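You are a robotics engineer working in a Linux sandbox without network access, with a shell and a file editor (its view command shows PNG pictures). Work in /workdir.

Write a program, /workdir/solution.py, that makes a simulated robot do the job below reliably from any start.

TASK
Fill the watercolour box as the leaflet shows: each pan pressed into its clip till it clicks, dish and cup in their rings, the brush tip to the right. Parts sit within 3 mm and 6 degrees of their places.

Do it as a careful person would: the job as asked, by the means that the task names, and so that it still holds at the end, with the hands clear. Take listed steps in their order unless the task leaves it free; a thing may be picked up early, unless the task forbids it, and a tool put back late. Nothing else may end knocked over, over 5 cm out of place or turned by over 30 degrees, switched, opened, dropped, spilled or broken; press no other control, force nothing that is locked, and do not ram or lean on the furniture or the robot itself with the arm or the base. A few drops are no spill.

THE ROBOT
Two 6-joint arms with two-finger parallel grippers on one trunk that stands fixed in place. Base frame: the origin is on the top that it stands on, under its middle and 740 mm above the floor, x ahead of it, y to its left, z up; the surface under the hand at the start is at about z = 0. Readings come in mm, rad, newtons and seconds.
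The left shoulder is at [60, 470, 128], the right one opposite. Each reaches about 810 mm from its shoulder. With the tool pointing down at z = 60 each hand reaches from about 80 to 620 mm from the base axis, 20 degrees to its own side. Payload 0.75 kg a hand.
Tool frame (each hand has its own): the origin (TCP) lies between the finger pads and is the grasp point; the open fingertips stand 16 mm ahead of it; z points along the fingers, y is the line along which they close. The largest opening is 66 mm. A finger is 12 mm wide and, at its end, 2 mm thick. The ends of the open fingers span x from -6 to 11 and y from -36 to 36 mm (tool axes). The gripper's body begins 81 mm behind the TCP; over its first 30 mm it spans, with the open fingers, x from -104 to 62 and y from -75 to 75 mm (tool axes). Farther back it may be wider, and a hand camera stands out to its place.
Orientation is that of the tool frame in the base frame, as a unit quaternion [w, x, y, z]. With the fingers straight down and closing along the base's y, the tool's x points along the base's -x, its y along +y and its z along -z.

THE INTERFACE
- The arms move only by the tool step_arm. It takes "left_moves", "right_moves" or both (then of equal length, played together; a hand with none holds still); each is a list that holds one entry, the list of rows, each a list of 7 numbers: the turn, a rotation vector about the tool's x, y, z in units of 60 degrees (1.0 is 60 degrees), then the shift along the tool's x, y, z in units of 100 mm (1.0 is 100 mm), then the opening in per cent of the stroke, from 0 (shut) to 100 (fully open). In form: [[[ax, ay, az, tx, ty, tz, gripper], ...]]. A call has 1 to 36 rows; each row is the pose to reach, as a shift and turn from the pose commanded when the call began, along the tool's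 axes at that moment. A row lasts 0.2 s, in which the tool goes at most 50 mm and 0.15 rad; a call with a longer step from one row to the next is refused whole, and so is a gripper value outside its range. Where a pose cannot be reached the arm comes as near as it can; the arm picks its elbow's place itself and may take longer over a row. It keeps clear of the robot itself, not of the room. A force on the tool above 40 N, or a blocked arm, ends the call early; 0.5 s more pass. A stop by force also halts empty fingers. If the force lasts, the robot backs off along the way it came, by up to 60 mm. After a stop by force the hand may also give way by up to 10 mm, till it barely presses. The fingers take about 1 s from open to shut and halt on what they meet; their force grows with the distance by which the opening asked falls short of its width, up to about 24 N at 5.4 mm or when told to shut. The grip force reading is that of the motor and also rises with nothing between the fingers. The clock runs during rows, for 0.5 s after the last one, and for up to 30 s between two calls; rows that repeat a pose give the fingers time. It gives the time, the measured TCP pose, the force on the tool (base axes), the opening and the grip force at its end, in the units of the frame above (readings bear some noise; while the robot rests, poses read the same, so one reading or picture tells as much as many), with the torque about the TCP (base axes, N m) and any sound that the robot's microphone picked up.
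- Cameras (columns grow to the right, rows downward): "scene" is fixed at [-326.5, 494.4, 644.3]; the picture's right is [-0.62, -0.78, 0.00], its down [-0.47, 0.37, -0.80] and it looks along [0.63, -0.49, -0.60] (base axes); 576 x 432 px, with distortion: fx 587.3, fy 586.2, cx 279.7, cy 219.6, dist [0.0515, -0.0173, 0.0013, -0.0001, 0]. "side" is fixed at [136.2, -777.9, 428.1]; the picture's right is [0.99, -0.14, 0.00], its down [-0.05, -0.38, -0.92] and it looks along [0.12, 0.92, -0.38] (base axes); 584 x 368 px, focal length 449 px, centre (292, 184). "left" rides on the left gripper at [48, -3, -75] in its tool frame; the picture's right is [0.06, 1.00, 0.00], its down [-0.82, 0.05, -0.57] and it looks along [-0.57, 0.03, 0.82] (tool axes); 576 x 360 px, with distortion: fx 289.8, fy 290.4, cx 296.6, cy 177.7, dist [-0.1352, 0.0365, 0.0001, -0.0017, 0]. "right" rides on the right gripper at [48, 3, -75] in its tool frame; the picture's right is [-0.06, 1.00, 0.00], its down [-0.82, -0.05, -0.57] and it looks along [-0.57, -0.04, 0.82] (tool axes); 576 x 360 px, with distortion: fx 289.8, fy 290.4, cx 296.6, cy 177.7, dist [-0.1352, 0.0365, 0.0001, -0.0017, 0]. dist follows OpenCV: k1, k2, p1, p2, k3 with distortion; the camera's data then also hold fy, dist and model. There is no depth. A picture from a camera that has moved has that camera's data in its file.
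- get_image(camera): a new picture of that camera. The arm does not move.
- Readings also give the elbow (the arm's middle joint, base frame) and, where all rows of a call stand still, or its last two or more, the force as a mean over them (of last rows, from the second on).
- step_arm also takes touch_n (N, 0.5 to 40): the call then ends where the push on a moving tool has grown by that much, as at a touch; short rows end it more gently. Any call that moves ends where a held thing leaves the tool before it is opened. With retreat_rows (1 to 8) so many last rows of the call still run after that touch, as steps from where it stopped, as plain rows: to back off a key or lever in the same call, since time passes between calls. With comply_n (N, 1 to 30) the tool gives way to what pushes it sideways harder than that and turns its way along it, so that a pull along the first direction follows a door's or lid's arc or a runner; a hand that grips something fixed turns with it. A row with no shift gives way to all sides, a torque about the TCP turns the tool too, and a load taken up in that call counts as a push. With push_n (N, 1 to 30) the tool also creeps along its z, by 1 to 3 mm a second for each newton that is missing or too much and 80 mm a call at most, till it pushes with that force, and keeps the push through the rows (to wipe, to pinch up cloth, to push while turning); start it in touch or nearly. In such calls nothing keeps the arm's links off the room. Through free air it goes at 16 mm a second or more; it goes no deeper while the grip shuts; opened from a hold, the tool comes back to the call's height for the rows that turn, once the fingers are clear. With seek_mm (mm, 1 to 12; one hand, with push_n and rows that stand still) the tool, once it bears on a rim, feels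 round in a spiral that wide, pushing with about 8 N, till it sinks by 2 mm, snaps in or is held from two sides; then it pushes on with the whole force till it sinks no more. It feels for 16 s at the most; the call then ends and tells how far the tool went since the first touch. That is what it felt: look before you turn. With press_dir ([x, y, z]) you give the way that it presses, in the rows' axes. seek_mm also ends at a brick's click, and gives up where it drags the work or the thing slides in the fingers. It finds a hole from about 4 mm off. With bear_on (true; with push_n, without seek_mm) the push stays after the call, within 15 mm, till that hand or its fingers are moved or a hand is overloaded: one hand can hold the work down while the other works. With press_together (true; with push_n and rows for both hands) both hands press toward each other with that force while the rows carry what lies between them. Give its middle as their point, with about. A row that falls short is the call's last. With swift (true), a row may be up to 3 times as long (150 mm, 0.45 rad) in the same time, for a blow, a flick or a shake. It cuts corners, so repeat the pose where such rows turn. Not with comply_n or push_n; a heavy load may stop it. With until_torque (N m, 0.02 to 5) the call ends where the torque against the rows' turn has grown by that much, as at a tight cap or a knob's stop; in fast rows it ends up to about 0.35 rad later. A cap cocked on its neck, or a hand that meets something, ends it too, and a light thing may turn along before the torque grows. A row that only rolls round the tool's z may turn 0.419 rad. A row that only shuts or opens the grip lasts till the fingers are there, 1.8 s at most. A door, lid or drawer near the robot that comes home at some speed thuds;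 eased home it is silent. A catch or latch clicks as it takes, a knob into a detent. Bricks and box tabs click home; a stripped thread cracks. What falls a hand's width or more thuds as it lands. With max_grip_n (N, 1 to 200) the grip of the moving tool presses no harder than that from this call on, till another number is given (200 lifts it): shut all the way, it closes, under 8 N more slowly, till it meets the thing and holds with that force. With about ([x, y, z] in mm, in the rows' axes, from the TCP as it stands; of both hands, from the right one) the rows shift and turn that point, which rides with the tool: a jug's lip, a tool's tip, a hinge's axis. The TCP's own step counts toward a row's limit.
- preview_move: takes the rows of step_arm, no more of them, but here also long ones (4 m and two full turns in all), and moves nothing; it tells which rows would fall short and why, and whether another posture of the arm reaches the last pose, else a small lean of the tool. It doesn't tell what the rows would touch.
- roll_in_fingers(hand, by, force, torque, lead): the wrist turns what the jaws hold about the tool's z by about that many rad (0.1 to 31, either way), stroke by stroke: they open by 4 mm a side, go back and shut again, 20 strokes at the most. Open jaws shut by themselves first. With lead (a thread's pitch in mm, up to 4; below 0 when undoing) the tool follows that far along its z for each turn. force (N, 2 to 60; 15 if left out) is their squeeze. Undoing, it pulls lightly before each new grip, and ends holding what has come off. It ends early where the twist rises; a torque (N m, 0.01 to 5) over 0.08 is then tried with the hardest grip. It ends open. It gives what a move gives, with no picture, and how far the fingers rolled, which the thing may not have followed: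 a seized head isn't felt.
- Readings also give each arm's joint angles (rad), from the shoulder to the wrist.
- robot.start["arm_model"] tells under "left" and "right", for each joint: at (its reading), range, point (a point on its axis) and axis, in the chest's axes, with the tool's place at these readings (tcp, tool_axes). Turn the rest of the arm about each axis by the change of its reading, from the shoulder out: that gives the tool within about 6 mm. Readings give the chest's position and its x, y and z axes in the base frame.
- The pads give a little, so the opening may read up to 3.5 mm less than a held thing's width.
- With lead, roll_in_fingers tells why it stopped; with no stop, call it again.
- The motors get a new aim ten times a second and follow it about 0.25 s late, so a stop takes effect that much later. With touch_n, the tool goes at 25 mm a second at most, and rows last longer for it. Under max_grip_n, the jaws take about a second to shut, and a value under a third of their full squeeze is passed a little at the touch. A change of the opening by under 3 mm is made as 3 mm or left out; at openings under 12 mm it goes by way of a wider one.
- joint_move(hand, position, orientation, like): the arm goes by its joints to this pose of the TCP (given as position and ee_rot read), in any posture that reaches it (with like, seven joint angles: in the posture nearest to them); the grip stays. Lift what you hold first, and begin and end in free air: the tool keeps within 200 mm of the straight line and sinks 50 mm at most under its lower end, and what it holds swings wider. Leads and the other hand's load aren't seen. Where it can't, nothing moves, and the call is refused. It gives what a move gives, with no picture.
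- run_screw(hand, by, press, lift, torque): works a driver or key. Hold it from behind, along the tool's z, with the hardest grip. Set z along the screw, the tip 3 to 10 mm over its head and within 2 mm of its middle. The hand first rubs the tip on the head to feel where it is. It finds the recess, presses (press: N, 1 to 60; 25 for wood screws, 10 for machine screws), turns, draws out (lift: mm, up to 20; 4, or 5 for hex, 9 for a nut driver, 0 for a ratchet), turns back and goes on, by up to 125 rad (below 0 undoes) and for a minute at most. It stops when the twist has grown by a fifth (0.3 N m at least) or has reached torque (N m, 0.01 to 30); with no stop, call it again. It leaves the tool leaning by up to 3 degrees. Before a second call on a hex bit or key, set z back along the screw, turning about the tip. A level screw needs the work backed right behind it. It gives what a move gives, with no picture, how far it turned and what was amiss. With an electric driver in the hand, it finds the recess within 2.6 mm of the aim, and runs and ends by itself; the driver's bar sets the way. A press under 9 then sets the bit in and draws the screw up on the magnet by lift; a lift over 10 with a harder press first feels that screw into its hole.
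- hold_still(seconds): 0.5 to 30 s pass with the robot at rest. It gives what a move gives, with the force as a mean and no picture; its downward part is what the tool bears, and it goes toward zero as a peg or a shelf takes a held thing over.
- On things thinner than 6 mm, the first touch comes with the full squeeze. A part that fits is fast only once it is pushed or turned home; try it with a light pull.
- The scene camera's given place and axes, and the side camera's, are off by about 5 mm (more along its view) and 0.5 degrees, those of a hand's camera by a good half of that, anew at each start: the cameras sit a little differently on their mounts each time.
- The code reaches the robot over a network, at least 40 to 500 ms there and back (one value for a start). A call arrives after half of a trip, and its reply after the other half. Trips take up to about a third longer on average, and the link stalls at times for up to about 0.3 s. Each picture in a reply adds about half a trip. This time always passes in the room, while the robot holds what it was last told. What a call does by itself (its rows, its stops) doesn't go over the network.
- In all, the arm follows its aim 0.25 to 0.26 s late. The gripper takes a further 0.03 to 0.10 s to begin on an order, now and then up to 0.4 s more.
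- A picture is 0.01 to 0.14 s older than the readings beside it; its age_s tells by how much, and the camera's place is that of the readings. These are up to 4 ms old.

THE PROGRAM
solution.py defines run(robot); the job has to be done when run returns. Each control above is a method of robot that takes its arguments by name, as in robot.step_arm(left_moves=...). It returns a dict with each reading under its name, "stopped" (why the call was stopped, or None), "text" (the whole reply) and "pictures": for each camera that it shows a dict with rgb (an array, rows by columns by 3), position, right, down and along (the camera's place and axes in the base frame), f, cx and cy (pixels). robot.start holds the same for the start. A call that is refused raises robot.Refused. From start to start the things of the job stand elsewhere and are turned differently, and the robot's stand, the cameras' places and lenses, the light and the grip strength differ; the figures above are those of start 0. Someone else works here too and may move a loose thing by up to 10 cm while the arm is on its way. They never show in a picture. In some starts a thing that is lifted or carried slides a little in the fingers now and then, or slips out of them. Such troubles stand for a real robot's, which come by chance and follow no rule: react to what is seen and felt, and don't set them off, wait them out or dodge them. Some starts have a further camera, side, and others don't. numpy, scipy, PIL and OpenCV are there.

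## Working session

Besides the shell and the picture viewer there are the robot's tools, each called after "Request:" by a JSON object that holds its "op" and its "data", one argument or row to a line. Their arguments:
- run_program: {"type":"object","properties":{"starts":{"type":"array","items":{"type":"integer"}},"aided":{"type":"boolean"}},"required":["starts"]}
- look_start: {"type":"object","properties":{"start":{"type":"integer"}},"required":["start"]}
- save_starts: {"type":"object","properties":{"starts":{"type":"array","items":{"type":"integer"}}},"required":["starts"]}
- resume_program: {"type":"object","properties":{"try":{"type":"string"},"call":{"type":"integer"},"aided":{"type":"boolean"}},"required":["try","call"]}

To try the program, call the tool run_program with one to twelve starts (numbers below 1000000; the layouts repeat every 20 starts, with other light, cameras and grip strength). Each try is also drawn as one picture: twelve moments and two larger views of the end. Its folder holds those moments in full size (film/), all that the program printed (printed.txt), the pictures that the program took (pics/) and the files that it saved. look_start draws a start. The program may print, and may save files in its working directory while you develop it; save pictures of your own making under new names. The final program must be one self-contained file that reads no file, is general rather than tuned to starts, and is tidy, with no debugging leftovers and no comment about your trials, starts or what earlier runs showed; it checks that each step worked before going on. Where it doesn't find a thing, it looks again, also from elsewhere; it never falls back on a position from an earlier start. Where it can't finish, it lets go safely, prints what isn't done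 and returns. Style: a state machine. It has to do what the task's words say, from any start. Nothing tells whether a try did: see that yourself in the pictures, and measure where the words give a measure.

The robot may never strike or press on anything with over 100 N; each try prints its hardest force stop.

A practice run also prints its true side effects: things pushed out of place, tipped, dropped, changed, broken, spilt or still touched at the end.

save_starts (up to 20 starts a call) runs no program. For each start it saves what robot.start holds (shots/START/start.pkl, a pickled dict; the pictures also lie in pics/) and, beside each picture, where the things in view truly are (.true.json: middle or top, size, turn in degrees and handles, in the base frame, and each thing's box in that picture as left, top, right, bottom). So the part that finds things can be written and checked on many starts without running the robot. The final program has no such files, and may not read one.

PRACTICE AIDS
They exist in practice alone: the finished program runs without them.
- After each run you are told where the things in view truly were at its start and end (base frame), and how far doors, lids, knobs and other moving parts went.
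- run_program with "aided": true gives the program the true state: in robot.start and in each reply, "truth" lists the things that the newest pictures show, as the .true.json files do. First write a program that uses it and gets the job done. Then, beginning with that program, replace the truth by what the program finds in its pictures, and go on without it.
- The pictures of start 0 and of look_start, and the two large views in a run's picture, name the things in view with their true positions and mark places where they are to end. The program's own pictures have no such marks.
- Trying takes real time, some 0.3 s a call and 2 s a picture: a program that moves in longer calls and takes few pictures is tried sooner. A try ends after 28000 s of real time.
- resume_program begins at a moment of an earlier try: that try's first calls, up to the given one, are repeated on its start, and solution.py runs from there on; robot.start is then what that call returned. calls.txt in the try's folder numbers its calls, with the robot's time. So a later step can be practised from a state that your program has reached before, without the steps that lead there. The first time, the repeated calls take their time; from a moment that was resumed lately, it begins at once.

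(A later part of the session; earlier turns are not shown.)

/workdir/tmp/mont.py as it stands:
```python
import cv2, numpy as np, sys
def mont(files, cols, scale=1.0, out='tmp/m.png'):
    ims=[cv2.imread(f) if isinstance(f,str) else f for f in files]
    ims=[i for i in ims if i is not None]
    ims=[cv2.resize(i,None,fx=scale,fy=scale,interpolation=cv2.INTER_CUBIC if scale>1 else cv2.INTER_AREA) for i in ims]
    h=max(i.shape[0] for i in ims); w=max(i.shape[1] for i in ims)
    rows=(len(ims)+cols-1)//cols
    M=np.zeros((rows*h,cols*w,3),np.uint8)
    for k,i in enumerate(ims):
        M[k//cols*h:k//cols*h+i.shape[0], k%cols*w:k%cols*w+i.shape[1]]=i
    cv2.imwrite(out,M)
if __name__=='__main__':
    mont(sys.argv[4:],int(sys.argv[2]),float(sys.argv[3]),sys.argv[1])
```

View /workdir/tmp/a.png

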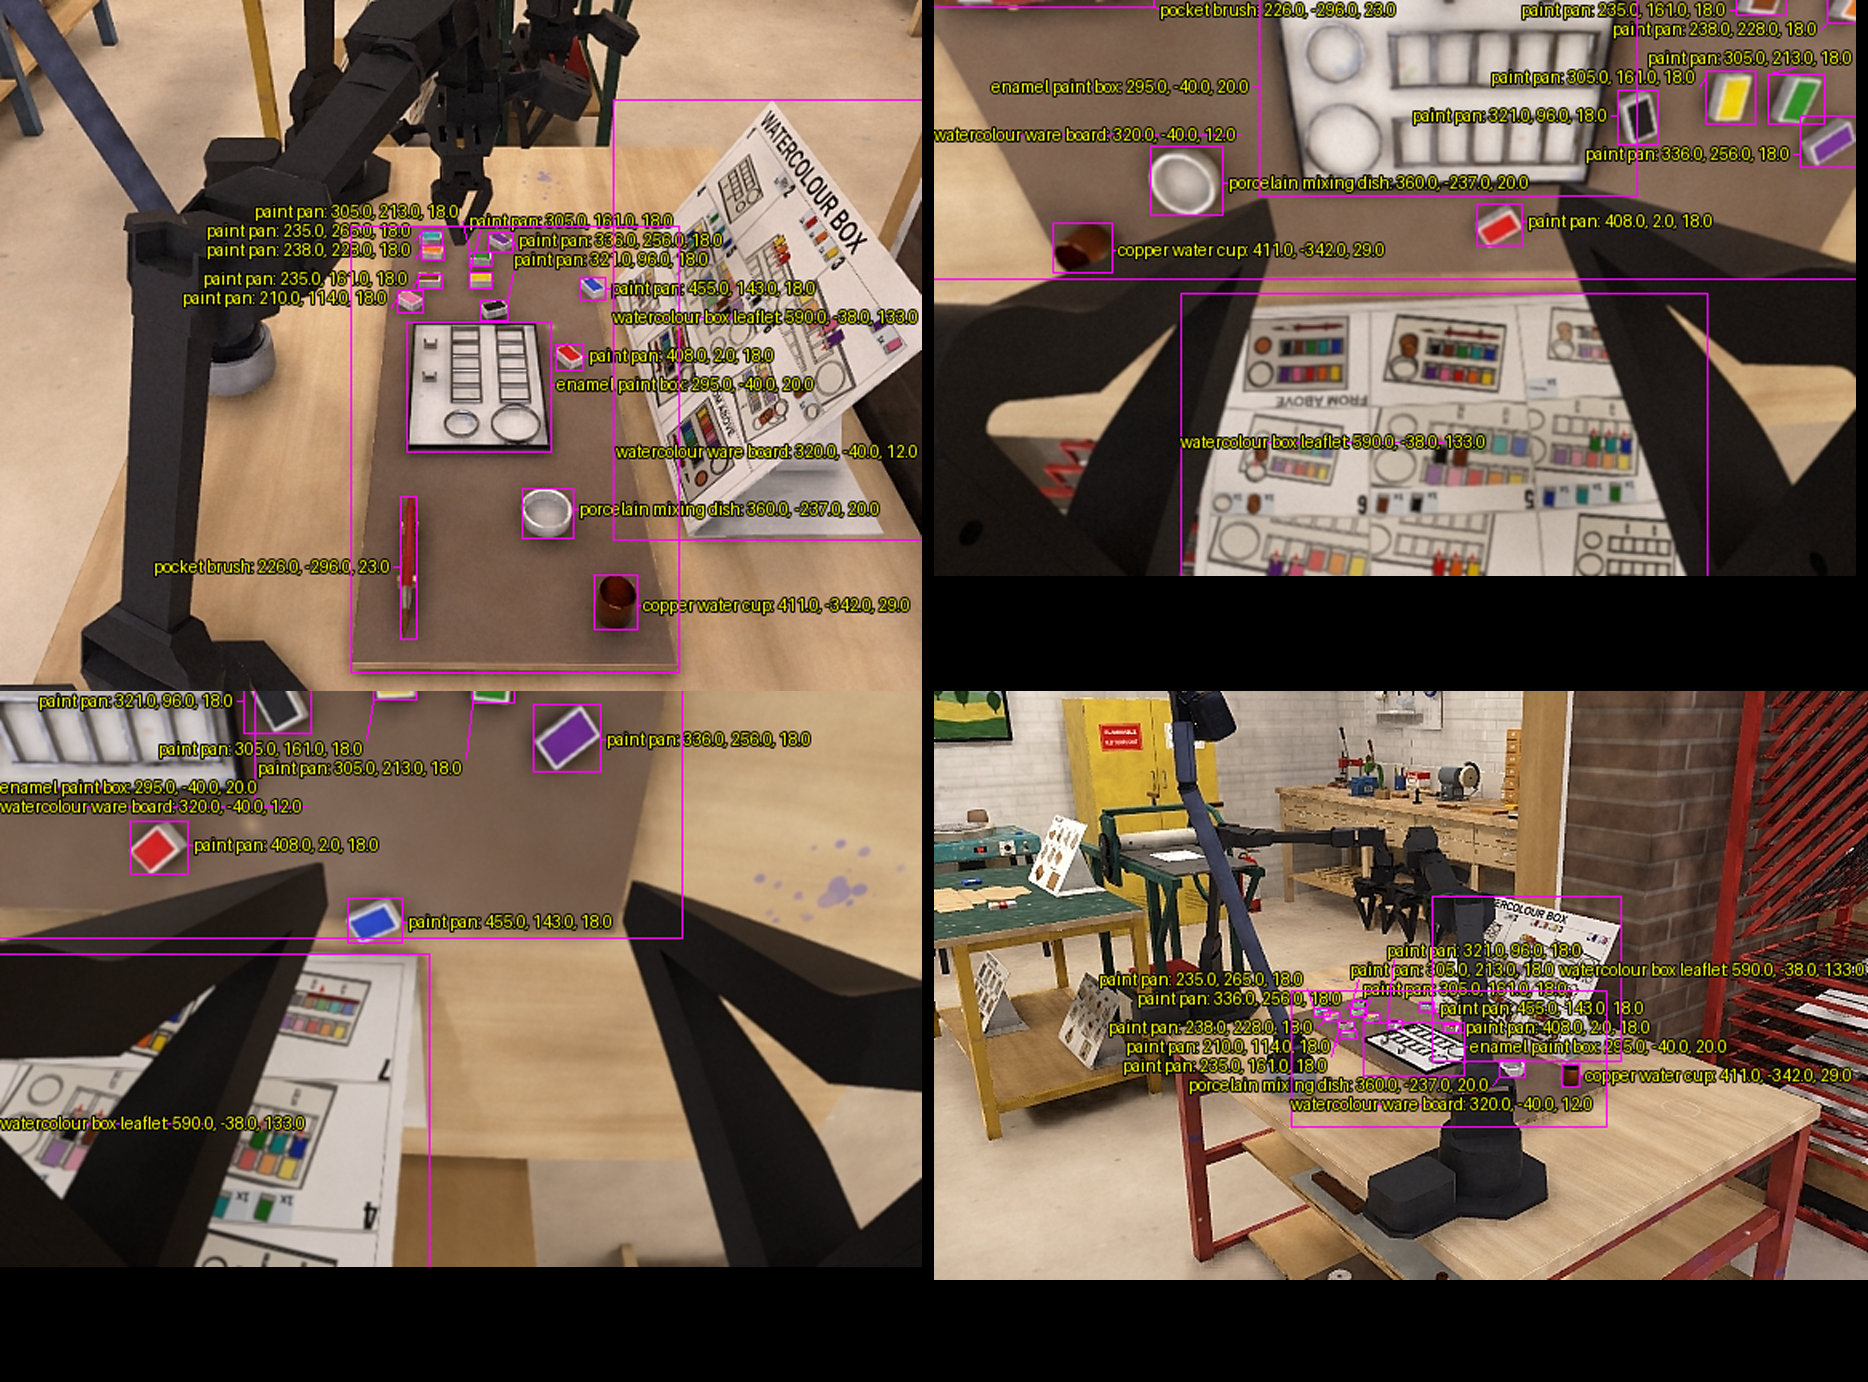

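```bash
cd /workdir; mkdir -p dev; cat > dev/lib0.py <<'E'
import numpy as np, cv2, pickle, time, os
from scipy.spatial.transform import Rotation as Rot
LOG=[]
def quat2R(q): return Rot.from_quat([q[1],q[2],q[3],q[0]]).as_matrix()
def down(yaw, lean=0.0, roll=0.0):
    """tool pointing down; -x of tool looks along yaw (deg); lean: tip swings toward the look direction"""
    R0=np.diag([-1.0,1.0,-1.0])
    return Rot.from_euler('z',yaw,degrees=True).as_matrix()@R0@Rot.from_euler('y',-lean,degrees=True).as_matrix()@Rot.from_euler('x',roll,degrees=True).as_matrix()
class Arm:
    def __init__(s,robot,name):
        s.r=robot; s.n=name; s.last=robot.start
        s.p=np.array(robot.start[name+'_position'],float); s.R=quat2R(robot.start[name+'_ee_rot']); s.g=100.0
    def meas(s):
        return np.array(s.last[s.n+'_position'],float), quat2R(s.last[s.n+'_ee_rot'])
    def rows(s,p,R,g,step=40.0,hold=0):
        d=s.R.T@(np.asarray(p,float)-s.p); w=Rot.from_matrix(s.R.T@R).as_rotvec()
        n=max(1,int(np.ceil(max(np.linalg.norm(d)/step,np.linalg.norm(w)/0.13))))
        out=[[*(w*k/n/(np.pi/3)),*(d*k/n/100),g] for k in range(1,n+1)]
        return [[float(x) for x in r] for r in out+[out[-1]]*hold]
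    def go(s,p=None,R=None,g=None,step=40.0,hold=0,say=True,**kw):
        p=s.p if p is None else np.asarray(p,float); R=s.R if R is None else R; g=s.g if g is None else g
        rows=s.rows(p,R,g,step,hold)
        t=time.time()
        s.last=s.r.step_arm(**{s.n+'_moves':[rows]},**kw)
        s.p,s.R,s.g=p.copy(),R,g
        mp,mR=s.meas()
        LOG.append(dict(kind='move',arm=s.n,p=p,R=R,g=g,kw=kw,reply={k:v for k,v in s.last.items() if k!='pictures'},pics=list(s.last['pictures'])))
        if say: print(s.n,'cmd',p.round(1),'err',(mp-p).round(1),np.degrees(Rot.from_matrix(mR@R.T).as_rotvec()).round(2),'F',s.last[s.n+'_force'],'w',s.last[s.n+'_gripper_width'],'t',s.last['clock'],'stop',s.last['stopped'],list(s.last['pictures']),round(time.time()-t,2))
        return s.last
    def pic(s,cam=None,tag=''):
        cam=cam or s.n
        r=s.r.get_image(camera=cam)
        LOG.append(dict(kind='pic',arm=s.n,cam=cam,tag=tag,p=s.p.copy(),R=s.R,g=s.g,reply=r,state={k:v for k,v in s.last.items() if k!='pictures'}))
        return r
def save(name='log.pkl'):
    pickle.dump(LOG,open(name,'wb'))
E
cat > dev/e1.py <<'E'
def run(robot):
    print(os.getcwd(), [m for m in dir(robot) if not m.startswith('__')])
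    L=Arm(robot,'left'); R=Arm(robot,'right')
    print(robot.start.get('truth'))
    try:
        r=R.go([290,-40,220],down(0)); print(r['text']); print(r.keys())
        r=R.pic(); print(r['text']); print(r.keys())
        R.go([290,-40,160],down(0,-25)); R.pic()
        R.go([270,-40,110],down(0,-25)); R.pic()
        R.go([310,-10,70],down(0,0)); R.pic()
        R.go([260,-10,55],down(0,0)); R.pic()
        R.go([300,-110,55],down(0,0)); R.pic()
        R.go([280,-40,55],down(90,0)); R.pic()
        R.go([230,-20,50],down(90,20)); R.pic()
        R.go([230,-280,90],down(90,0)); R.pic()
        R.go([230,-290,60],down(0,0)); R.pic()
        R.go([350,-237,70],down(0,0)); R.pic()
        R.go([390,-342,80],down(0,0)); R.pic()
        R.go([330,-60,230],down(0,20)); R.pic()
        R.go([400,-100,190],down(0,25)); R.pic()
        R.go([400,20,190],down(0,25)); R.pic()
        R.go([330,-60,200],down(0,0),g=0,hold=4); R.pic()
        R.pic('scene'); R.pic('side')
        L.go([300,161,100],down(0)); L.pic()
        L.go([300,161,60],down(0)); L.pic()
    finally:
        save()
E
cat dev/lib0.py dev/e1.py > solution.py
```

```text
(no output)
```

Request:
{"op": "run_program", "data": {
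  "starts": [11],
  "aided": true
}}

```text
start 11: the program ran to its end; ended at 32 s after 38 calls; force stops 0; side effects: none; picture: runs/003_start11/film.png
truly, at the start (base frame, mm): porcelain mixing dish middle [360.0, -237.0, 20.0], turned -128.0 degrees; copper water cup middle [411.0, -342.0, 29.0], turned -164.0 degrees; pocket brush middle [226.0, -296.0, 23.0], turned -90.0 degrees; paint pan middle [305.0, 161.0, 18.0], turned -86.0 degrees; paint pan middle [238.0, 228.0, 18.0], turned 79.0 degrees; paint pan middle [408.0, 2.0, 18.0], turned 34.0 degrees; paint pan middle [210.0, 114.0, 18.0], turned -132.0 degrees; paint pan middle [336.0, 256.0, 18.0], turned 42.0 degrees; paint pan middle [455.0, 143.0, 18.0], turned 27.0 degrees; paint pan middle [235.0, 265.0, 18.0], turned -95.0 degrees; paint pan middle [305.0, 213.0, 18.0], turned -93.0 degrees; paint pan middle [235.0, 161.0, 18.0], turned -92.0 degrees; paint pan middle [321.0, 96.0, 18.0], turned 116.0 degrees; enamel paint box middle [295.0, -40.0, 20.0], turned -90.0 degrees; watercolour ware board middle [320.0, -40.0, 12.0], turned -90.0 degrees; watercolour box leaflet middle [590.0, -38.0, 133.0], turned -88.0 degrees
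truly, at the end (base frame, mm): porcelain mixing dish middle [360.0, -237.0, 20.0], turned -128.0 degrees; copper water cup middle [411.0, -342.0, 29.0], turned -164.0 degrees; pocket brush middle [226.0, -296.0, 23.0], turned -90.0 degrees; paint pan middle [305.0, 161.0, 18.0], turned -86.0 degrees; paint pan middle [238.0, 228.0, 18.0], turned 79.0 degrees; paint pan middle [408.0, 2.0, 18.0], turned 34.0 degrees; paint pan middle [210.0, 114.0, 18.0], turned -132.0 degrees; paint pan middle [336.0, 256.0, 18.0], turned 42.0 degrees; paint pan middle [455.0, 143.0, 18.0], turned 27.0 degrees; paint pan middle [235.0, 265.0, 18.0], turned -95.0 degrees; paint pan middle [305.0, 213.0, 18.0], turned -93.0 degrees; paint pan middle [235.0, 161.0, 18.0], turned -92.0 degrees; paint pan middle [321.0, 96.0, 18.0], turned 116.0 degrees; enamel paint box middle [295.0, -42.0, 20.0], turned -90.0 degrees; watercolour ware board middle [320.0, -40.0, 12.0], turned -90.0 degrees; watercolour box leaflet middle [590.0, -38.0, 133.0], turned -88.0 degrees
opped', 'text', 'clock', 'left_position', 'left_ee_rot', 'left_force', 'left_ft_torque', 'left_gripper_width', 'left_grip_force', 'left_joint angles', 'left_elbow', 'right_position', 'right_ee_rot', 'right_force', 'right_ft_torque', 'right_gripper_width', 'right_grip_force', 'right_joint angles', 'right_elbow', "right joints allow a turn about the tool's z of", 'chest position', 'chest axes', 'truth', 'pictures'])
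taken
dict_keys(['stopped', 'text', 'taken', 'truth', 'pictures'])
right cmd [290. -40. 160.] err [-0.9 -0.8  1.3] [-0.14 -0.29 -0.09] F [-7.0, -6.9, -1.5] w 66.0 t 2.6 stop None [] 1.4
right cmd [270. -40. 110.] err [ 2.3  0.6 -7.9] [-0.55  0.65 -0.35] F [5.8, 9.3, 0.1] w 66.0 t 3.8 stop None [] 0.96
right cmd [310. -10.  70.] err [2.2 1.2 6.1] [1.03 0.   0.34] F [0.9, 0.7, 2.2] w 66.0 t 5.4 stop None [] 1.39
right cmd [260. -10.  55.] err [ 0.8  0.3 -8.1] [-0.57  0.34  0.34] F [4.2, 8.1, -0.5] w 66.0 t 6.6 stop None [] 0.94
right cmd [ 300. -110.   55.] err [ 0.4  2.8 -5.8] [-0.34  0.34  0.  ] F [3.2, 5.9, -1.5] w 66.0 t 8.0 stop None [] 1.31
right cmd [280. -40.  55.] err [ 2.8 -3.4  2.3] [-0.16  0.   -0.81] F [-3.0, -6.1, -0.1] w 66.0 t 11.4 stop None [] 2.89
right cmd [230. -20.  50.] err [ 5.  -1.  -3.7] [-1.04 -0.09  0.07] F [2.9, 5.4, -1.7] w 66.0 t 12.8 stop None [] 1.37
right cmd [ 230. -280.   90.] err [2.  4.8 0.2] [ 0.81 -0.16  0.  ] F [2.7, 3.2, 0.2] w 66.0 t 15.0 stop None [] 2.26
right cmd [ 230. -290.   60.] err [1.1 3.1 4.2] [ 1.15 -0.57  1.03] F [0.6, 1.1, 1.7] w 66.0 t 18.4 stop None [] 3.22
right cmd [ 350. -237.   70.] err [-5.3 -0.6  0.4] [0.46 0.11 0.34] F [-3.7, -2.4, -0.7] w 66.0 t 20.0 stop None [] 1.48
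right cmd [ 390. -342.   80.] err [ 1.   3.1 -3.3] [0.8  0.34 0.11] F [4.9, 2.5, -1.2] w 66.0 t 21.4 stop None [] 1.44
right cmd [330. -60. 230.] err [-1.8 -4.2 -1.3] [0.03 0.3  0.47] F [-3.0, -5.7, -2.5] w 66.0 t 24.0 stop None [] 2.23
right cmd [ 400. -100.  190.] err [-0.1  2.2 -7.9] [ 0.02  0.87 -0.11] F [4.5, 5.9, 1.9] w 66.0 t 25.4 stop None [] 1.34
right cmd [400.  20. 190.] err [ 0.4 -2.1 -1.8] [ 0.02  0.29 -0.11] F [-4.8, -9.0, -3.6] w 66.0 t 26.9 stop None [] 1.47
right cmd [330. -60. 200.] err [-0.2  2.5 -8. ] [-0.46  0.34  0.11] F [4.4, 6.8, 2.7] w 0.0 t 29.3 stop None [] 2.26
left cmd [300. 161. 100.] err [ 2.2 -2.4  6.2] [-0.46 -0.34 -0.11] F [1.5, -0.5, 2.7] w 66.0 t 31.3 stop None [] 1.63
left cmd [300. 161.  60.] err [ 2.2 -2.5  7. ] [-0.34 -0.34  0.  ] F [1.3, -2.1, 0.8] w 66.0 t 32.2 stop None [] 1.02
```

```bash
cd /workdir; ls runs/003_start11 runs/003_start11/pics | head -80; head -c 6000 runs/003_start11/printed.txt | cut -c1-600; cat runs/003_start11/calls.txt | cut -c1-200 | head -20
```

```text
runs/003_start11:
calls.txt
film
film.png
log.pkl
pics
printed.txt
solution.py

runs/003_start11/pics:
000_left.json
000_left.png
000_right.json
000_right.png
000_scene.json
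000_scene.png
000_side.json
000_side.png
002_right.json
002_right.png
004_right.json
004_right.png
006_right.json
006_right.png
009_right.json
009_right.png
011_right.json
011_right.png
013_right.json
013_right.png
016_right.json
016_right.png
018_right.json
018_right.png
020_right.json
020_right.png
023_right.json
023_right.png
025_right.json
025_right.png
027_right.json
027_right.png
030_right.json
030_right.png
032_right.json
032_right.png
034_right.json
034_right.png
037_right.json
037_right.png
038_scene.json
038_scene.png
039_side.json
039_side.png
041_left.json
041_left.png
043_left.json
043_left.png
/workdir/runs/003_start11 ['Refused', '_answer', '_n', 'start']
[{'name': 'porcelain mixing dish', 'centre': [360.0, -237.0, 20.0], 'size': [49.0, 49.0, 16.0], 'yaw': -128.0, 'tilt': 0, 'foot_top_z': [12.0, 28.0]}, {'name': 'copper water cup', 'centre': [411.0, -342.0, 29.0], 'size': [33.0, 33.0, 34.0], 'yaw': -164.0, 'tilt': 0, 'foot_top_z': [12.0, 46.0]}, {'name': 'pocket brush', 'centre': [226.0, -296.0, 23.0], 'size': [153.0, 10.0, 10.0], 'yaw': -90.0, 'tilt': 5, 'foot_top_z': [18.0, 28.0]}, {'name': 'paint pan', 'centre': [305.0, 161.0, 18.0], 'size': [19.0, 30.0, 12.0], 'yaw': -86.0, 'tilt': 0, 'foot_top_z': [12.0, 24.0]}, {'name': 'paint pan', 'cent
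right cmd [290. -40. 220.] err [ 0.2 -3.1  3. ] [ 0.11 -0.11  0.  ] F [-2.4, -5.1, -2.2] w 66.0 t 1.1 stop None [] 1.02
clock: 1.1
left_position: [361.6, 208.5, 219.8]
left_ee_rot: [-0.009, 0.003, 1.0, 0.007]
left_force: [0.2, 0.2, 0.1]
left_ft_torque: [0.08, 0.04, 0.02]
left_gripper_width: 66.0
left_grip_force: 0.0
left_joint angles: [0.714, 0.15, 0.0, 1.408, 0.0, 1.606, 0.709]
left_elbow: [138.2, 402.0, 416.0]
right_position: [290.2, -43.1, 223.0]
right_ee_rot: [0.001, 0.0, 1.0, 0.001]
right_force: [-2.4, -5.1, -2.2]
right_ft_torque: [-0.04, 0.1, 0.06]
right_gripper_width: 66.0
right_grip_force: 0.0
right_joint angles: [1.077, 0.473, 0.0, 0.913, 0.0, 1.754, 1.077]
right_elbow: [150.1, -302.8, 368.0]
right joints allow a turn about the tool's z of: [1.92, -4.014]
chest position: [-0.2, 0.0, 128.2]
chest axes: [[1.0, 0.0, 0.0], [0.0, 1.0, 0.0], [0.0, 0.0, 1.0]]
dict_keys(['stopped', 'text', 'clock', 'left_position', 'left_ee_rot', 'left_force', 'left_ft_torque', 'left_gripper_width', 'left_grip_force', 'left_joint angles', 'left_elbow', 'right_position', 'right_ee_rot', 'right_force', 'right_ft_torque', 'right_gripper_width', 'right_grip_force', 'right_joint angles', 'right_elbow', "right joints allow a turn about the tool's z of", 'chest position', 'chest axes', 'truth', 'pictures'])
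taken
dict_keys(['stopped', 'text', 'taken', 'truth', 'pictures'])
right cmd [290. -40. 160.] err [-0.9 -0.8  1.3] [-0.14 -0.29 -0.09] F [-7.0, -6.9, -1.5] w 66.0 t 2.6 stop None [] 1.4
right cmd [270. -40. 110.] err [ 2.3  0.6 -7.9] [-0.55  0.65 -0.35] F [5.8, 9.3, 0.1] w 66.0 t 3.8 stop None [] 0.96
right cmd [310. -10.  70.] err [2.2 1.2 6.1] [1.03 0.   0.34] F [0.9, 0.7, 2.2] w 66.0 t 5.4 stop None [] 1.39
right cmd [260. -10.  55.] err [ 0.8  0.3 -8.1] [-0.57  0.34  0.34] F [4.2, 8.1, -0.5] w 66.0 t 6.6 stop None [] 0.94
right cmd [ 300. -110.   55.] err [ 0.4  2.8 -5.8] [-0.34  0.34  0.  ] F [3.2, 5.9, -1.5] w 66.0 t 8.0 stop None [] 1.31
right cmd [280. -40.  55.] err [ 2.8 -3.4  2.3] [-0.16  0.   -0.81] F [-3.0, -6.1, -0.1] w 66.0 t 11.4 stop None [] 2.89
right cmd [230. -20.  50.] err [ 5.  -1.  -3.7] [-1.04 -0.09  0.07] F [2.9, 5.4, -1.7] w 66.0 t 12.8 stop None [] 1.37
right cmd [ 230. -280.   90.] err [2.  4.8 0.2] [ 0.81 -0.16  0.  ] F [2.7, 3.2, 0.2] w 66.0 t 15.0 stop None [] 2.26
right cmd [ 230. -290.   60.] err [1.1 3.1 4.2] [ 1.15 -0.57  1.03] F [0.6, 1.1, 1.7] w 66.0 t 18.4 stop None [] 3.22
right cmd [ 350. -237.   70.] err [-5.3 -0.6  0.4] [0.46 0.11 0.34] F [-3.7, -2.4, -0.7] w 66.0 t 20.0 stop None [] 1.48
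right cmd [ 390. -342.   80.] err [ 1.   3.1 -3.3] [0.8  0.34 0.11] F [4.9, 2.5, -1.2] w 66.0 t 21.4 stop None [] 1.44
right cmd [330. -60. 230.] err [-1.8 -4.2 -1.3] [0.03 0.3  0.47] F [-3.0, -5.7, -2.5] w 66.0 t 24.0 stop None [] 2.23
right cmd [ 400. -100.  190.] err [-0.1  2.2 -7.9] [ 0.02  0.87 -0.11] F [4.5, 5.9, 1.9] w 66.0 t 25.4 stop None [] 1.34
right cmd [400.  20. 190.] err [ 0.4 -2.1 -1.8] [ 0.02  0.29 -0.11] F [-4.8, -9.0, -3.6] w 66.0 t 26.9 stop None [] 1.47
right cmd [330. -60. 200.] err [-0.2  2.5 -8. ] [-0.46  0.34  0.11] F [4.4, 6.8, 2.7] w 0.0 t 29.3 stop None [] 2.26
left cmd [300. 161. 100.] err [ 2.2 -2.4  6.2] [-0.46 -0.34 -0.11] F [1.5, -0.5, 2.7] w 66.0 t 31.3 stop None [] 1.63
left cmd [300. 161.  60.] err [ 2.2 -2.5  7. ] [-0.34 -0.34  0.  ] F [1.3, -2.1, 0.8] w 66.0 t 32.2 stop None [] 1.02
1 1.1 s step_arm
2 1.2 s get_image
3 2.6 s step_arm
4 2.8 s get_image
5 3.8 s step_arm
6 3.9 s get_image
7 5.4 s step_arm
8 5.5 s get_image
9 6.6 s step_arm
10 6.7 s get_image
11 8.0 s step_arm
12 8.1 s get_image
13 11.4 s step_arm
14 11.5 s get_image
15 12.8 s step_arm
16 12.9 s get_image
17 15.0 s step_arm
18 15.2 s get_image
19 18.4 s step_arm
20 18.5 s get_image
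```

View /workdir/runs/003_start11/film.png

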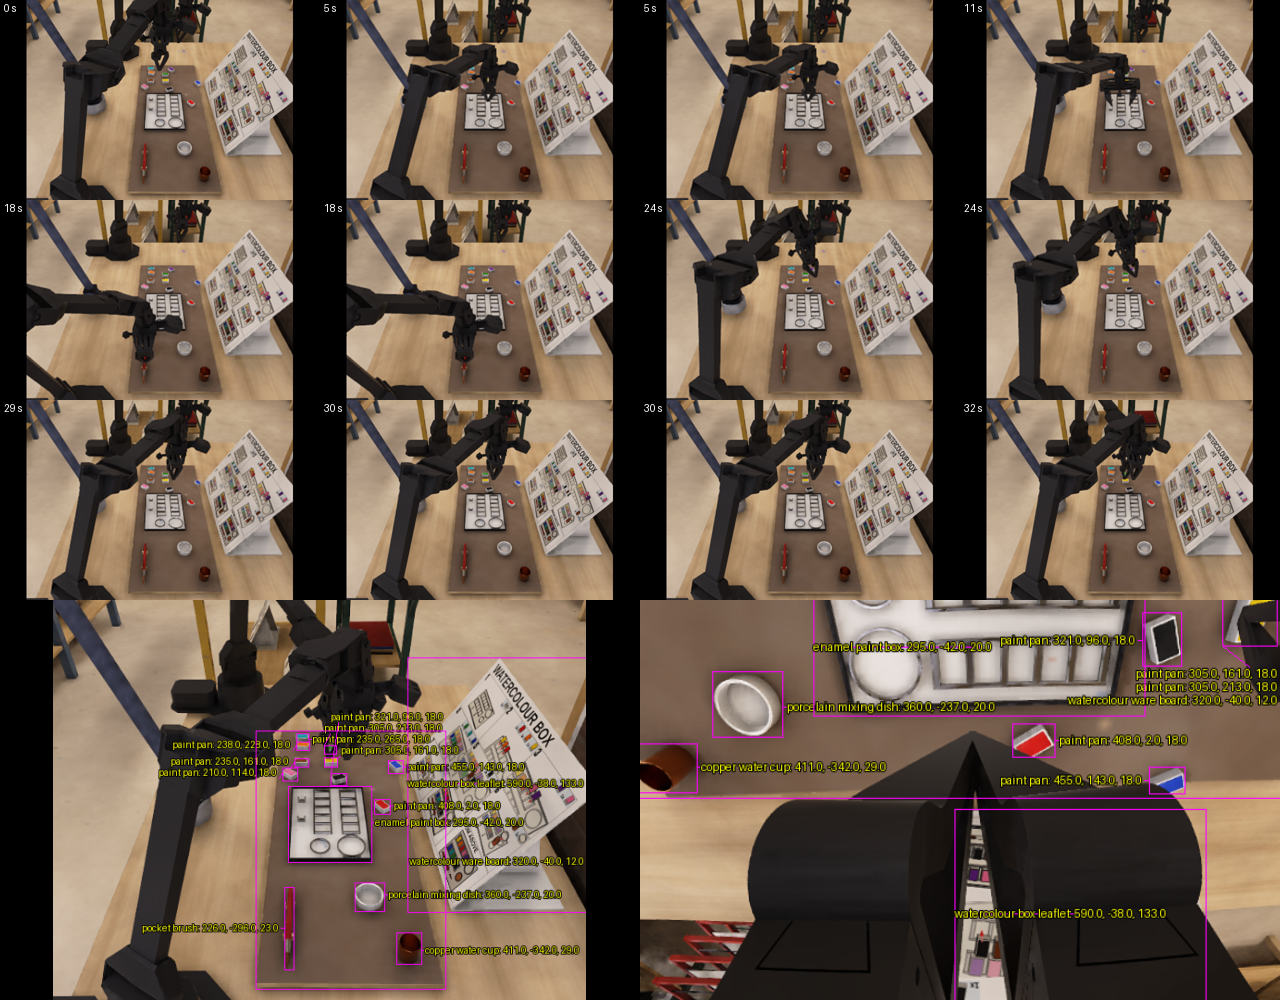

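```bash
cd /workdir; P=runs/003_start11/pics; python3 tmp/mont.py tmp/a.png 2 1.7 $P/{006,009,011,013,016,018}_right.png;  python3 tmp/mont.py tmp/b.png 2 1.7 $P/{020,023,025,027,032,034}_right.png
```

```text
(no output)
```

View /workdir/tmp/a.png

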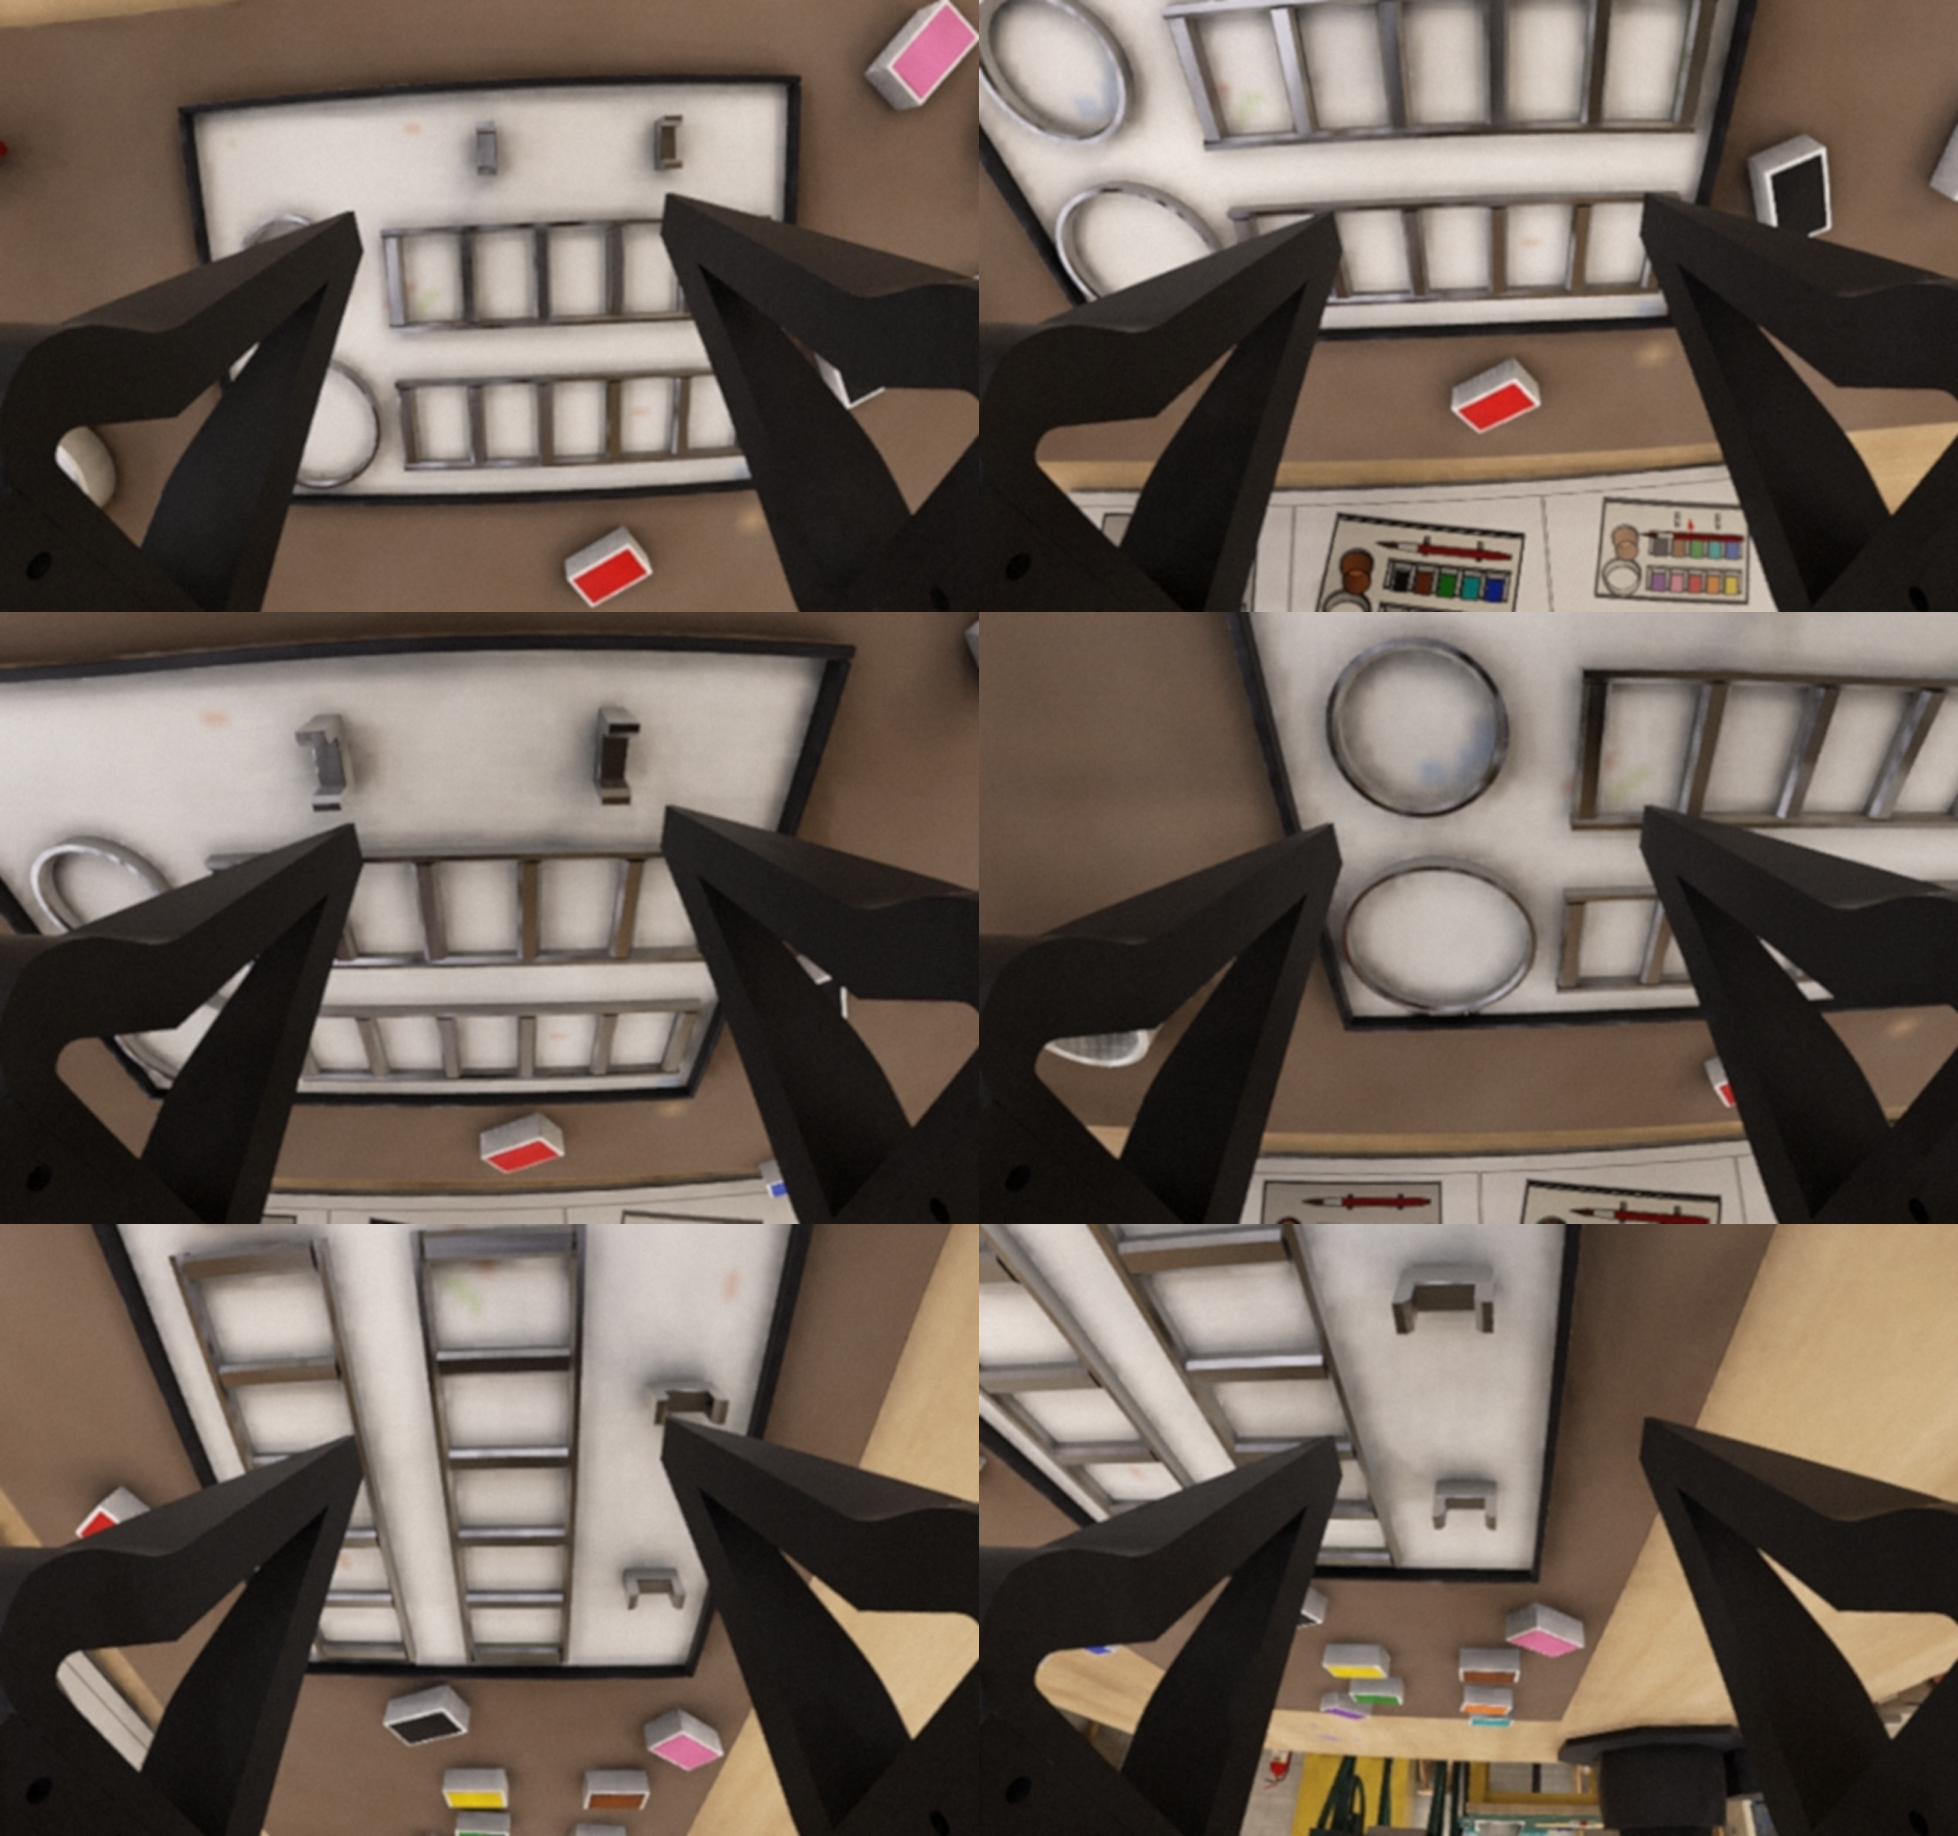

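View /workdir/tmp/b.png

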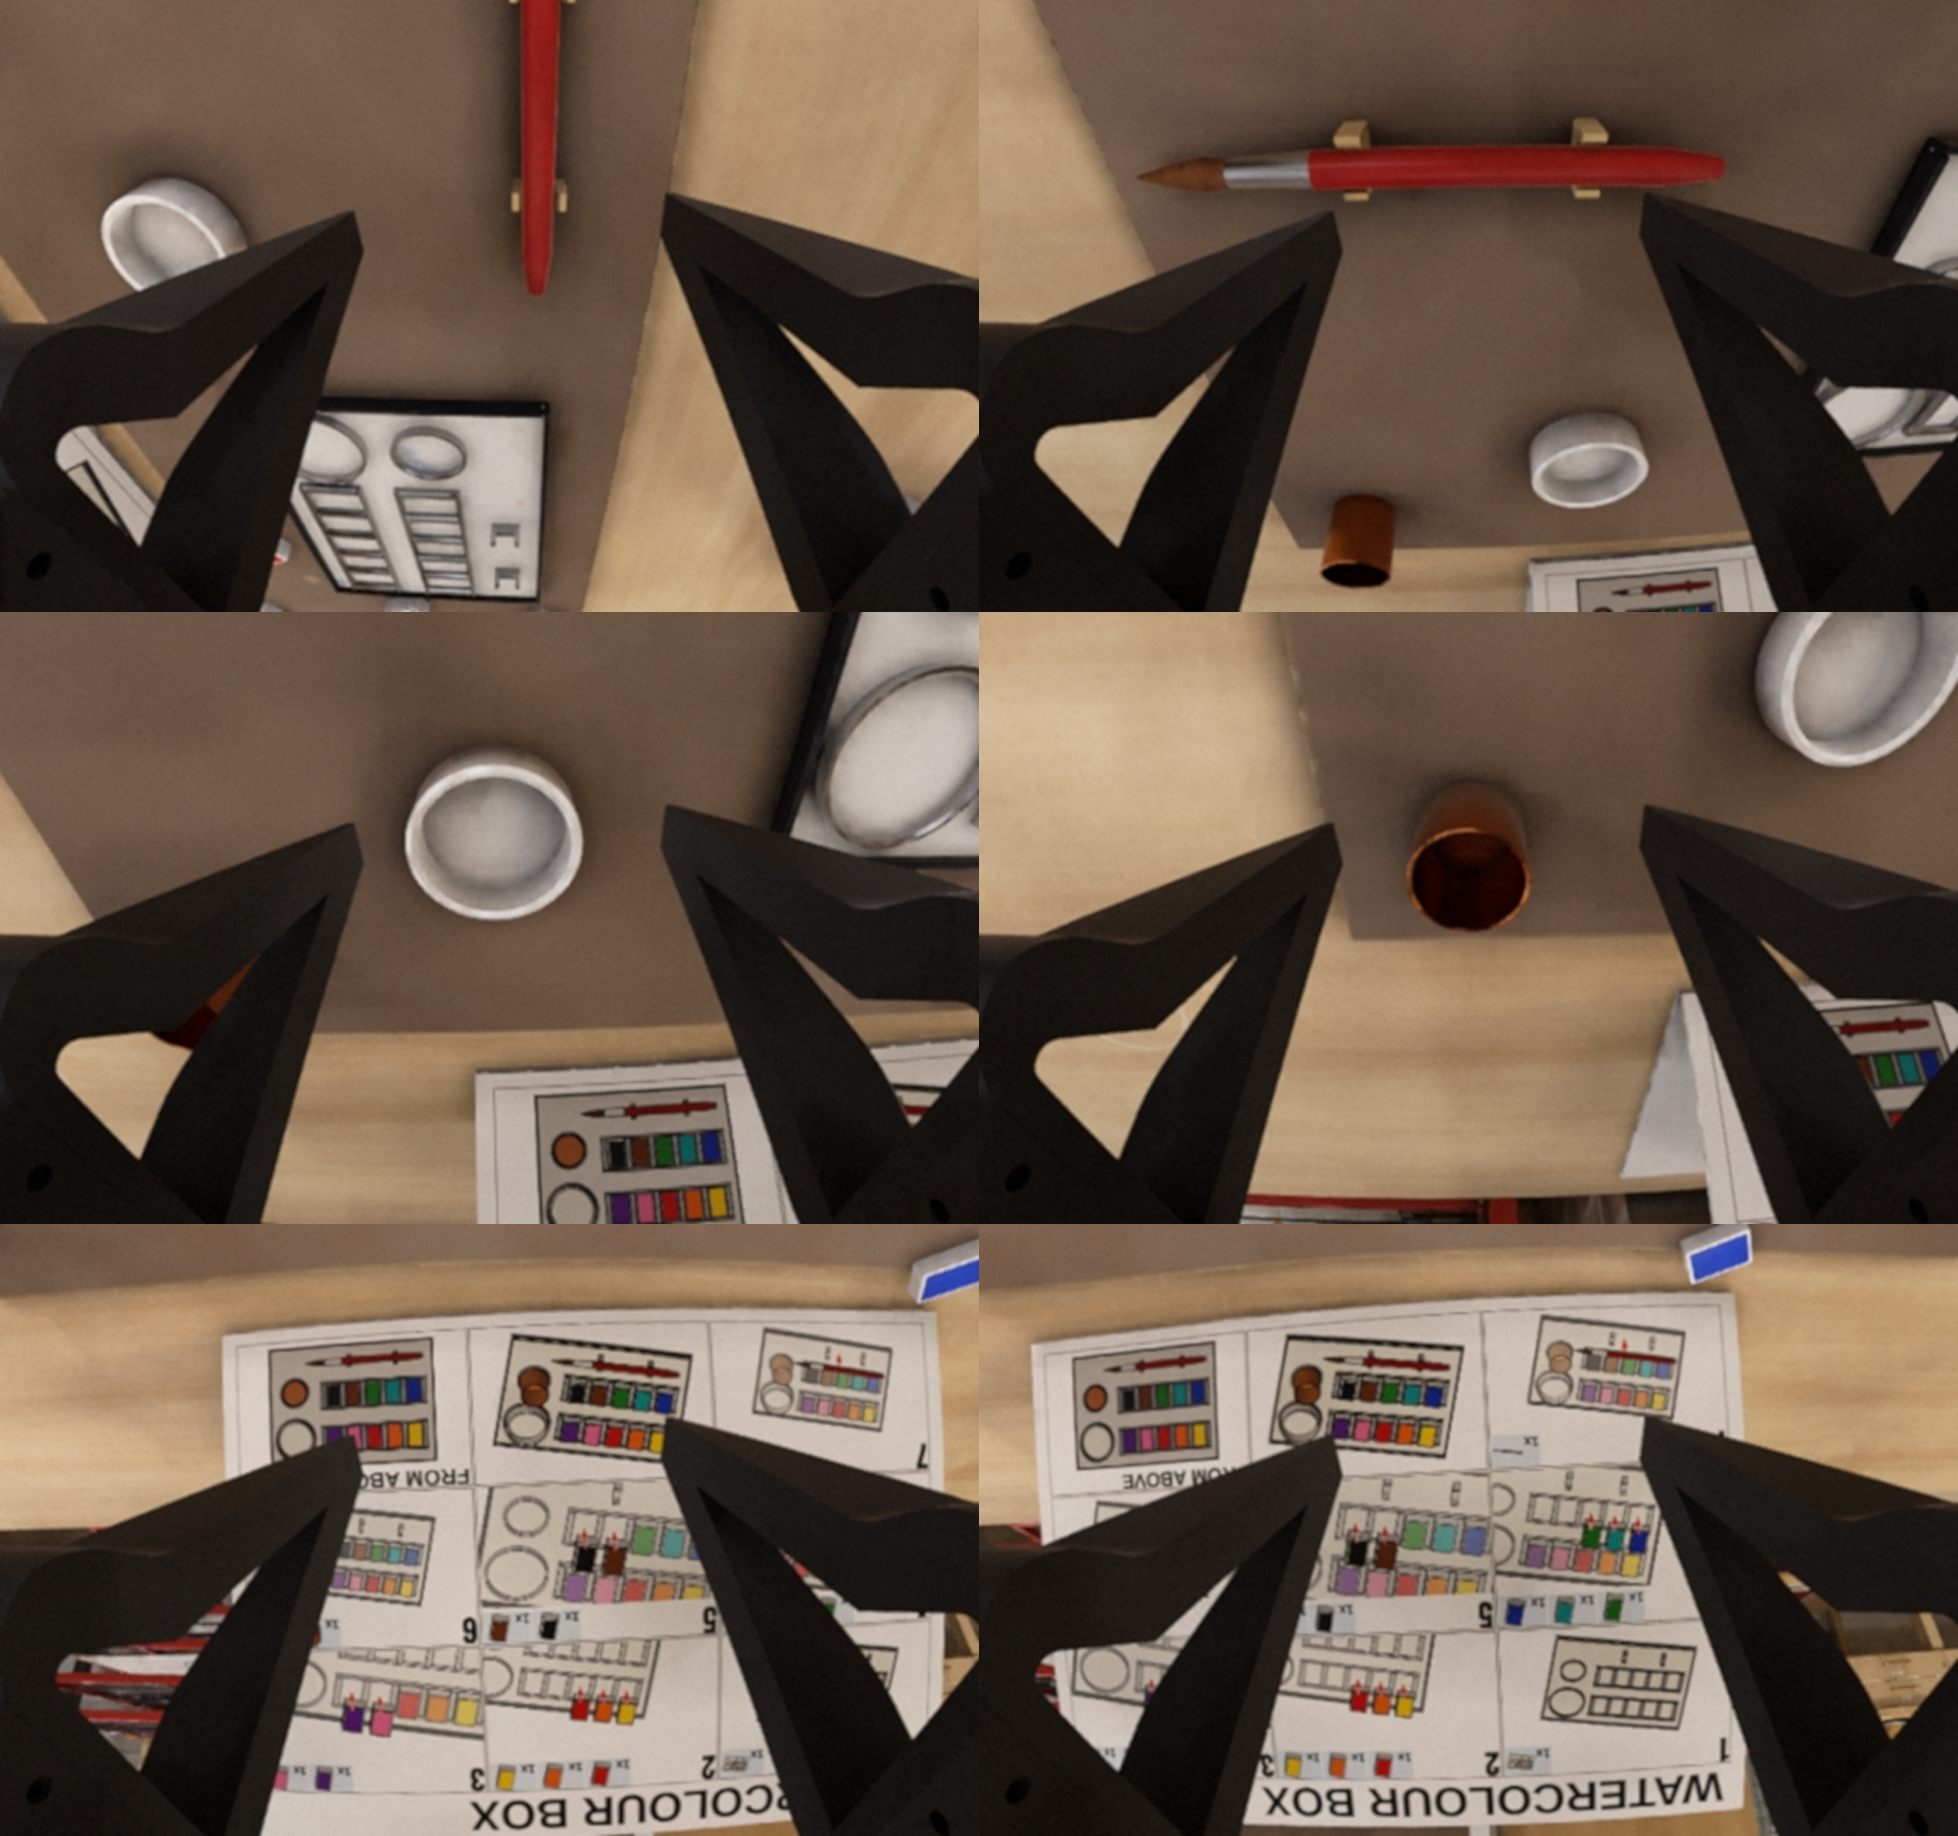

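```bash
cd /workdir; cat > tmp/crop.py <<'E'
import cv2,sys,numpy as np
def crop(f,x0,y0,x1,y1,s,grid=10,gamma=1.0):
    im=cv2.imread(f) if isinstance(f,str) else f
    c=cv2.resize(im[y0:y1,x0:x1],None,fx=s,fy=s,interpolation=cv2.INTER_CUBIC)
    if gamma!=1: c=(255*(c/255.)**gamma).astype(np.uint8)
    if grid:
        for x in range(-(-x0//grid)*grid,x1,grid):
            X=int((x-x0+.5)*s); cv2.line(c,(X,0),(X,8),(0,255,0),1)
            if x%(2*grid)==0: cv2.putText(c,str(x),(X-12,22),0,.45,(0,255,0),1)
        for y in range(-(-y0//grid)*grid,y1,grid):
            Y=int((y-y0+.5)*s); cv2.line(c,(0,Y),(8,Y),(0,255,0),1)
            if y%(2*grid)==0: cv2.putText(c,str(y),(10,Y+5),0,.45,(0,255,0),1)
    return c
if __name__=='__main__':
    a=sys.argv
    cv2.imwrite(a[1],crop(a[2],*map(int,a[3:8]),gamma=float(a[8]) if len(a)>8 else 1))
E
P=runs/003_start11/pics; python3 tmp/crop.py tmp/a.png $P/016_right.png 60 0 400 200 5 0.8; python3 tmp/crop.py tmp/b.png $P/018_right.png 0 0 380 220 5 0.8
```

```text
(no output)
```

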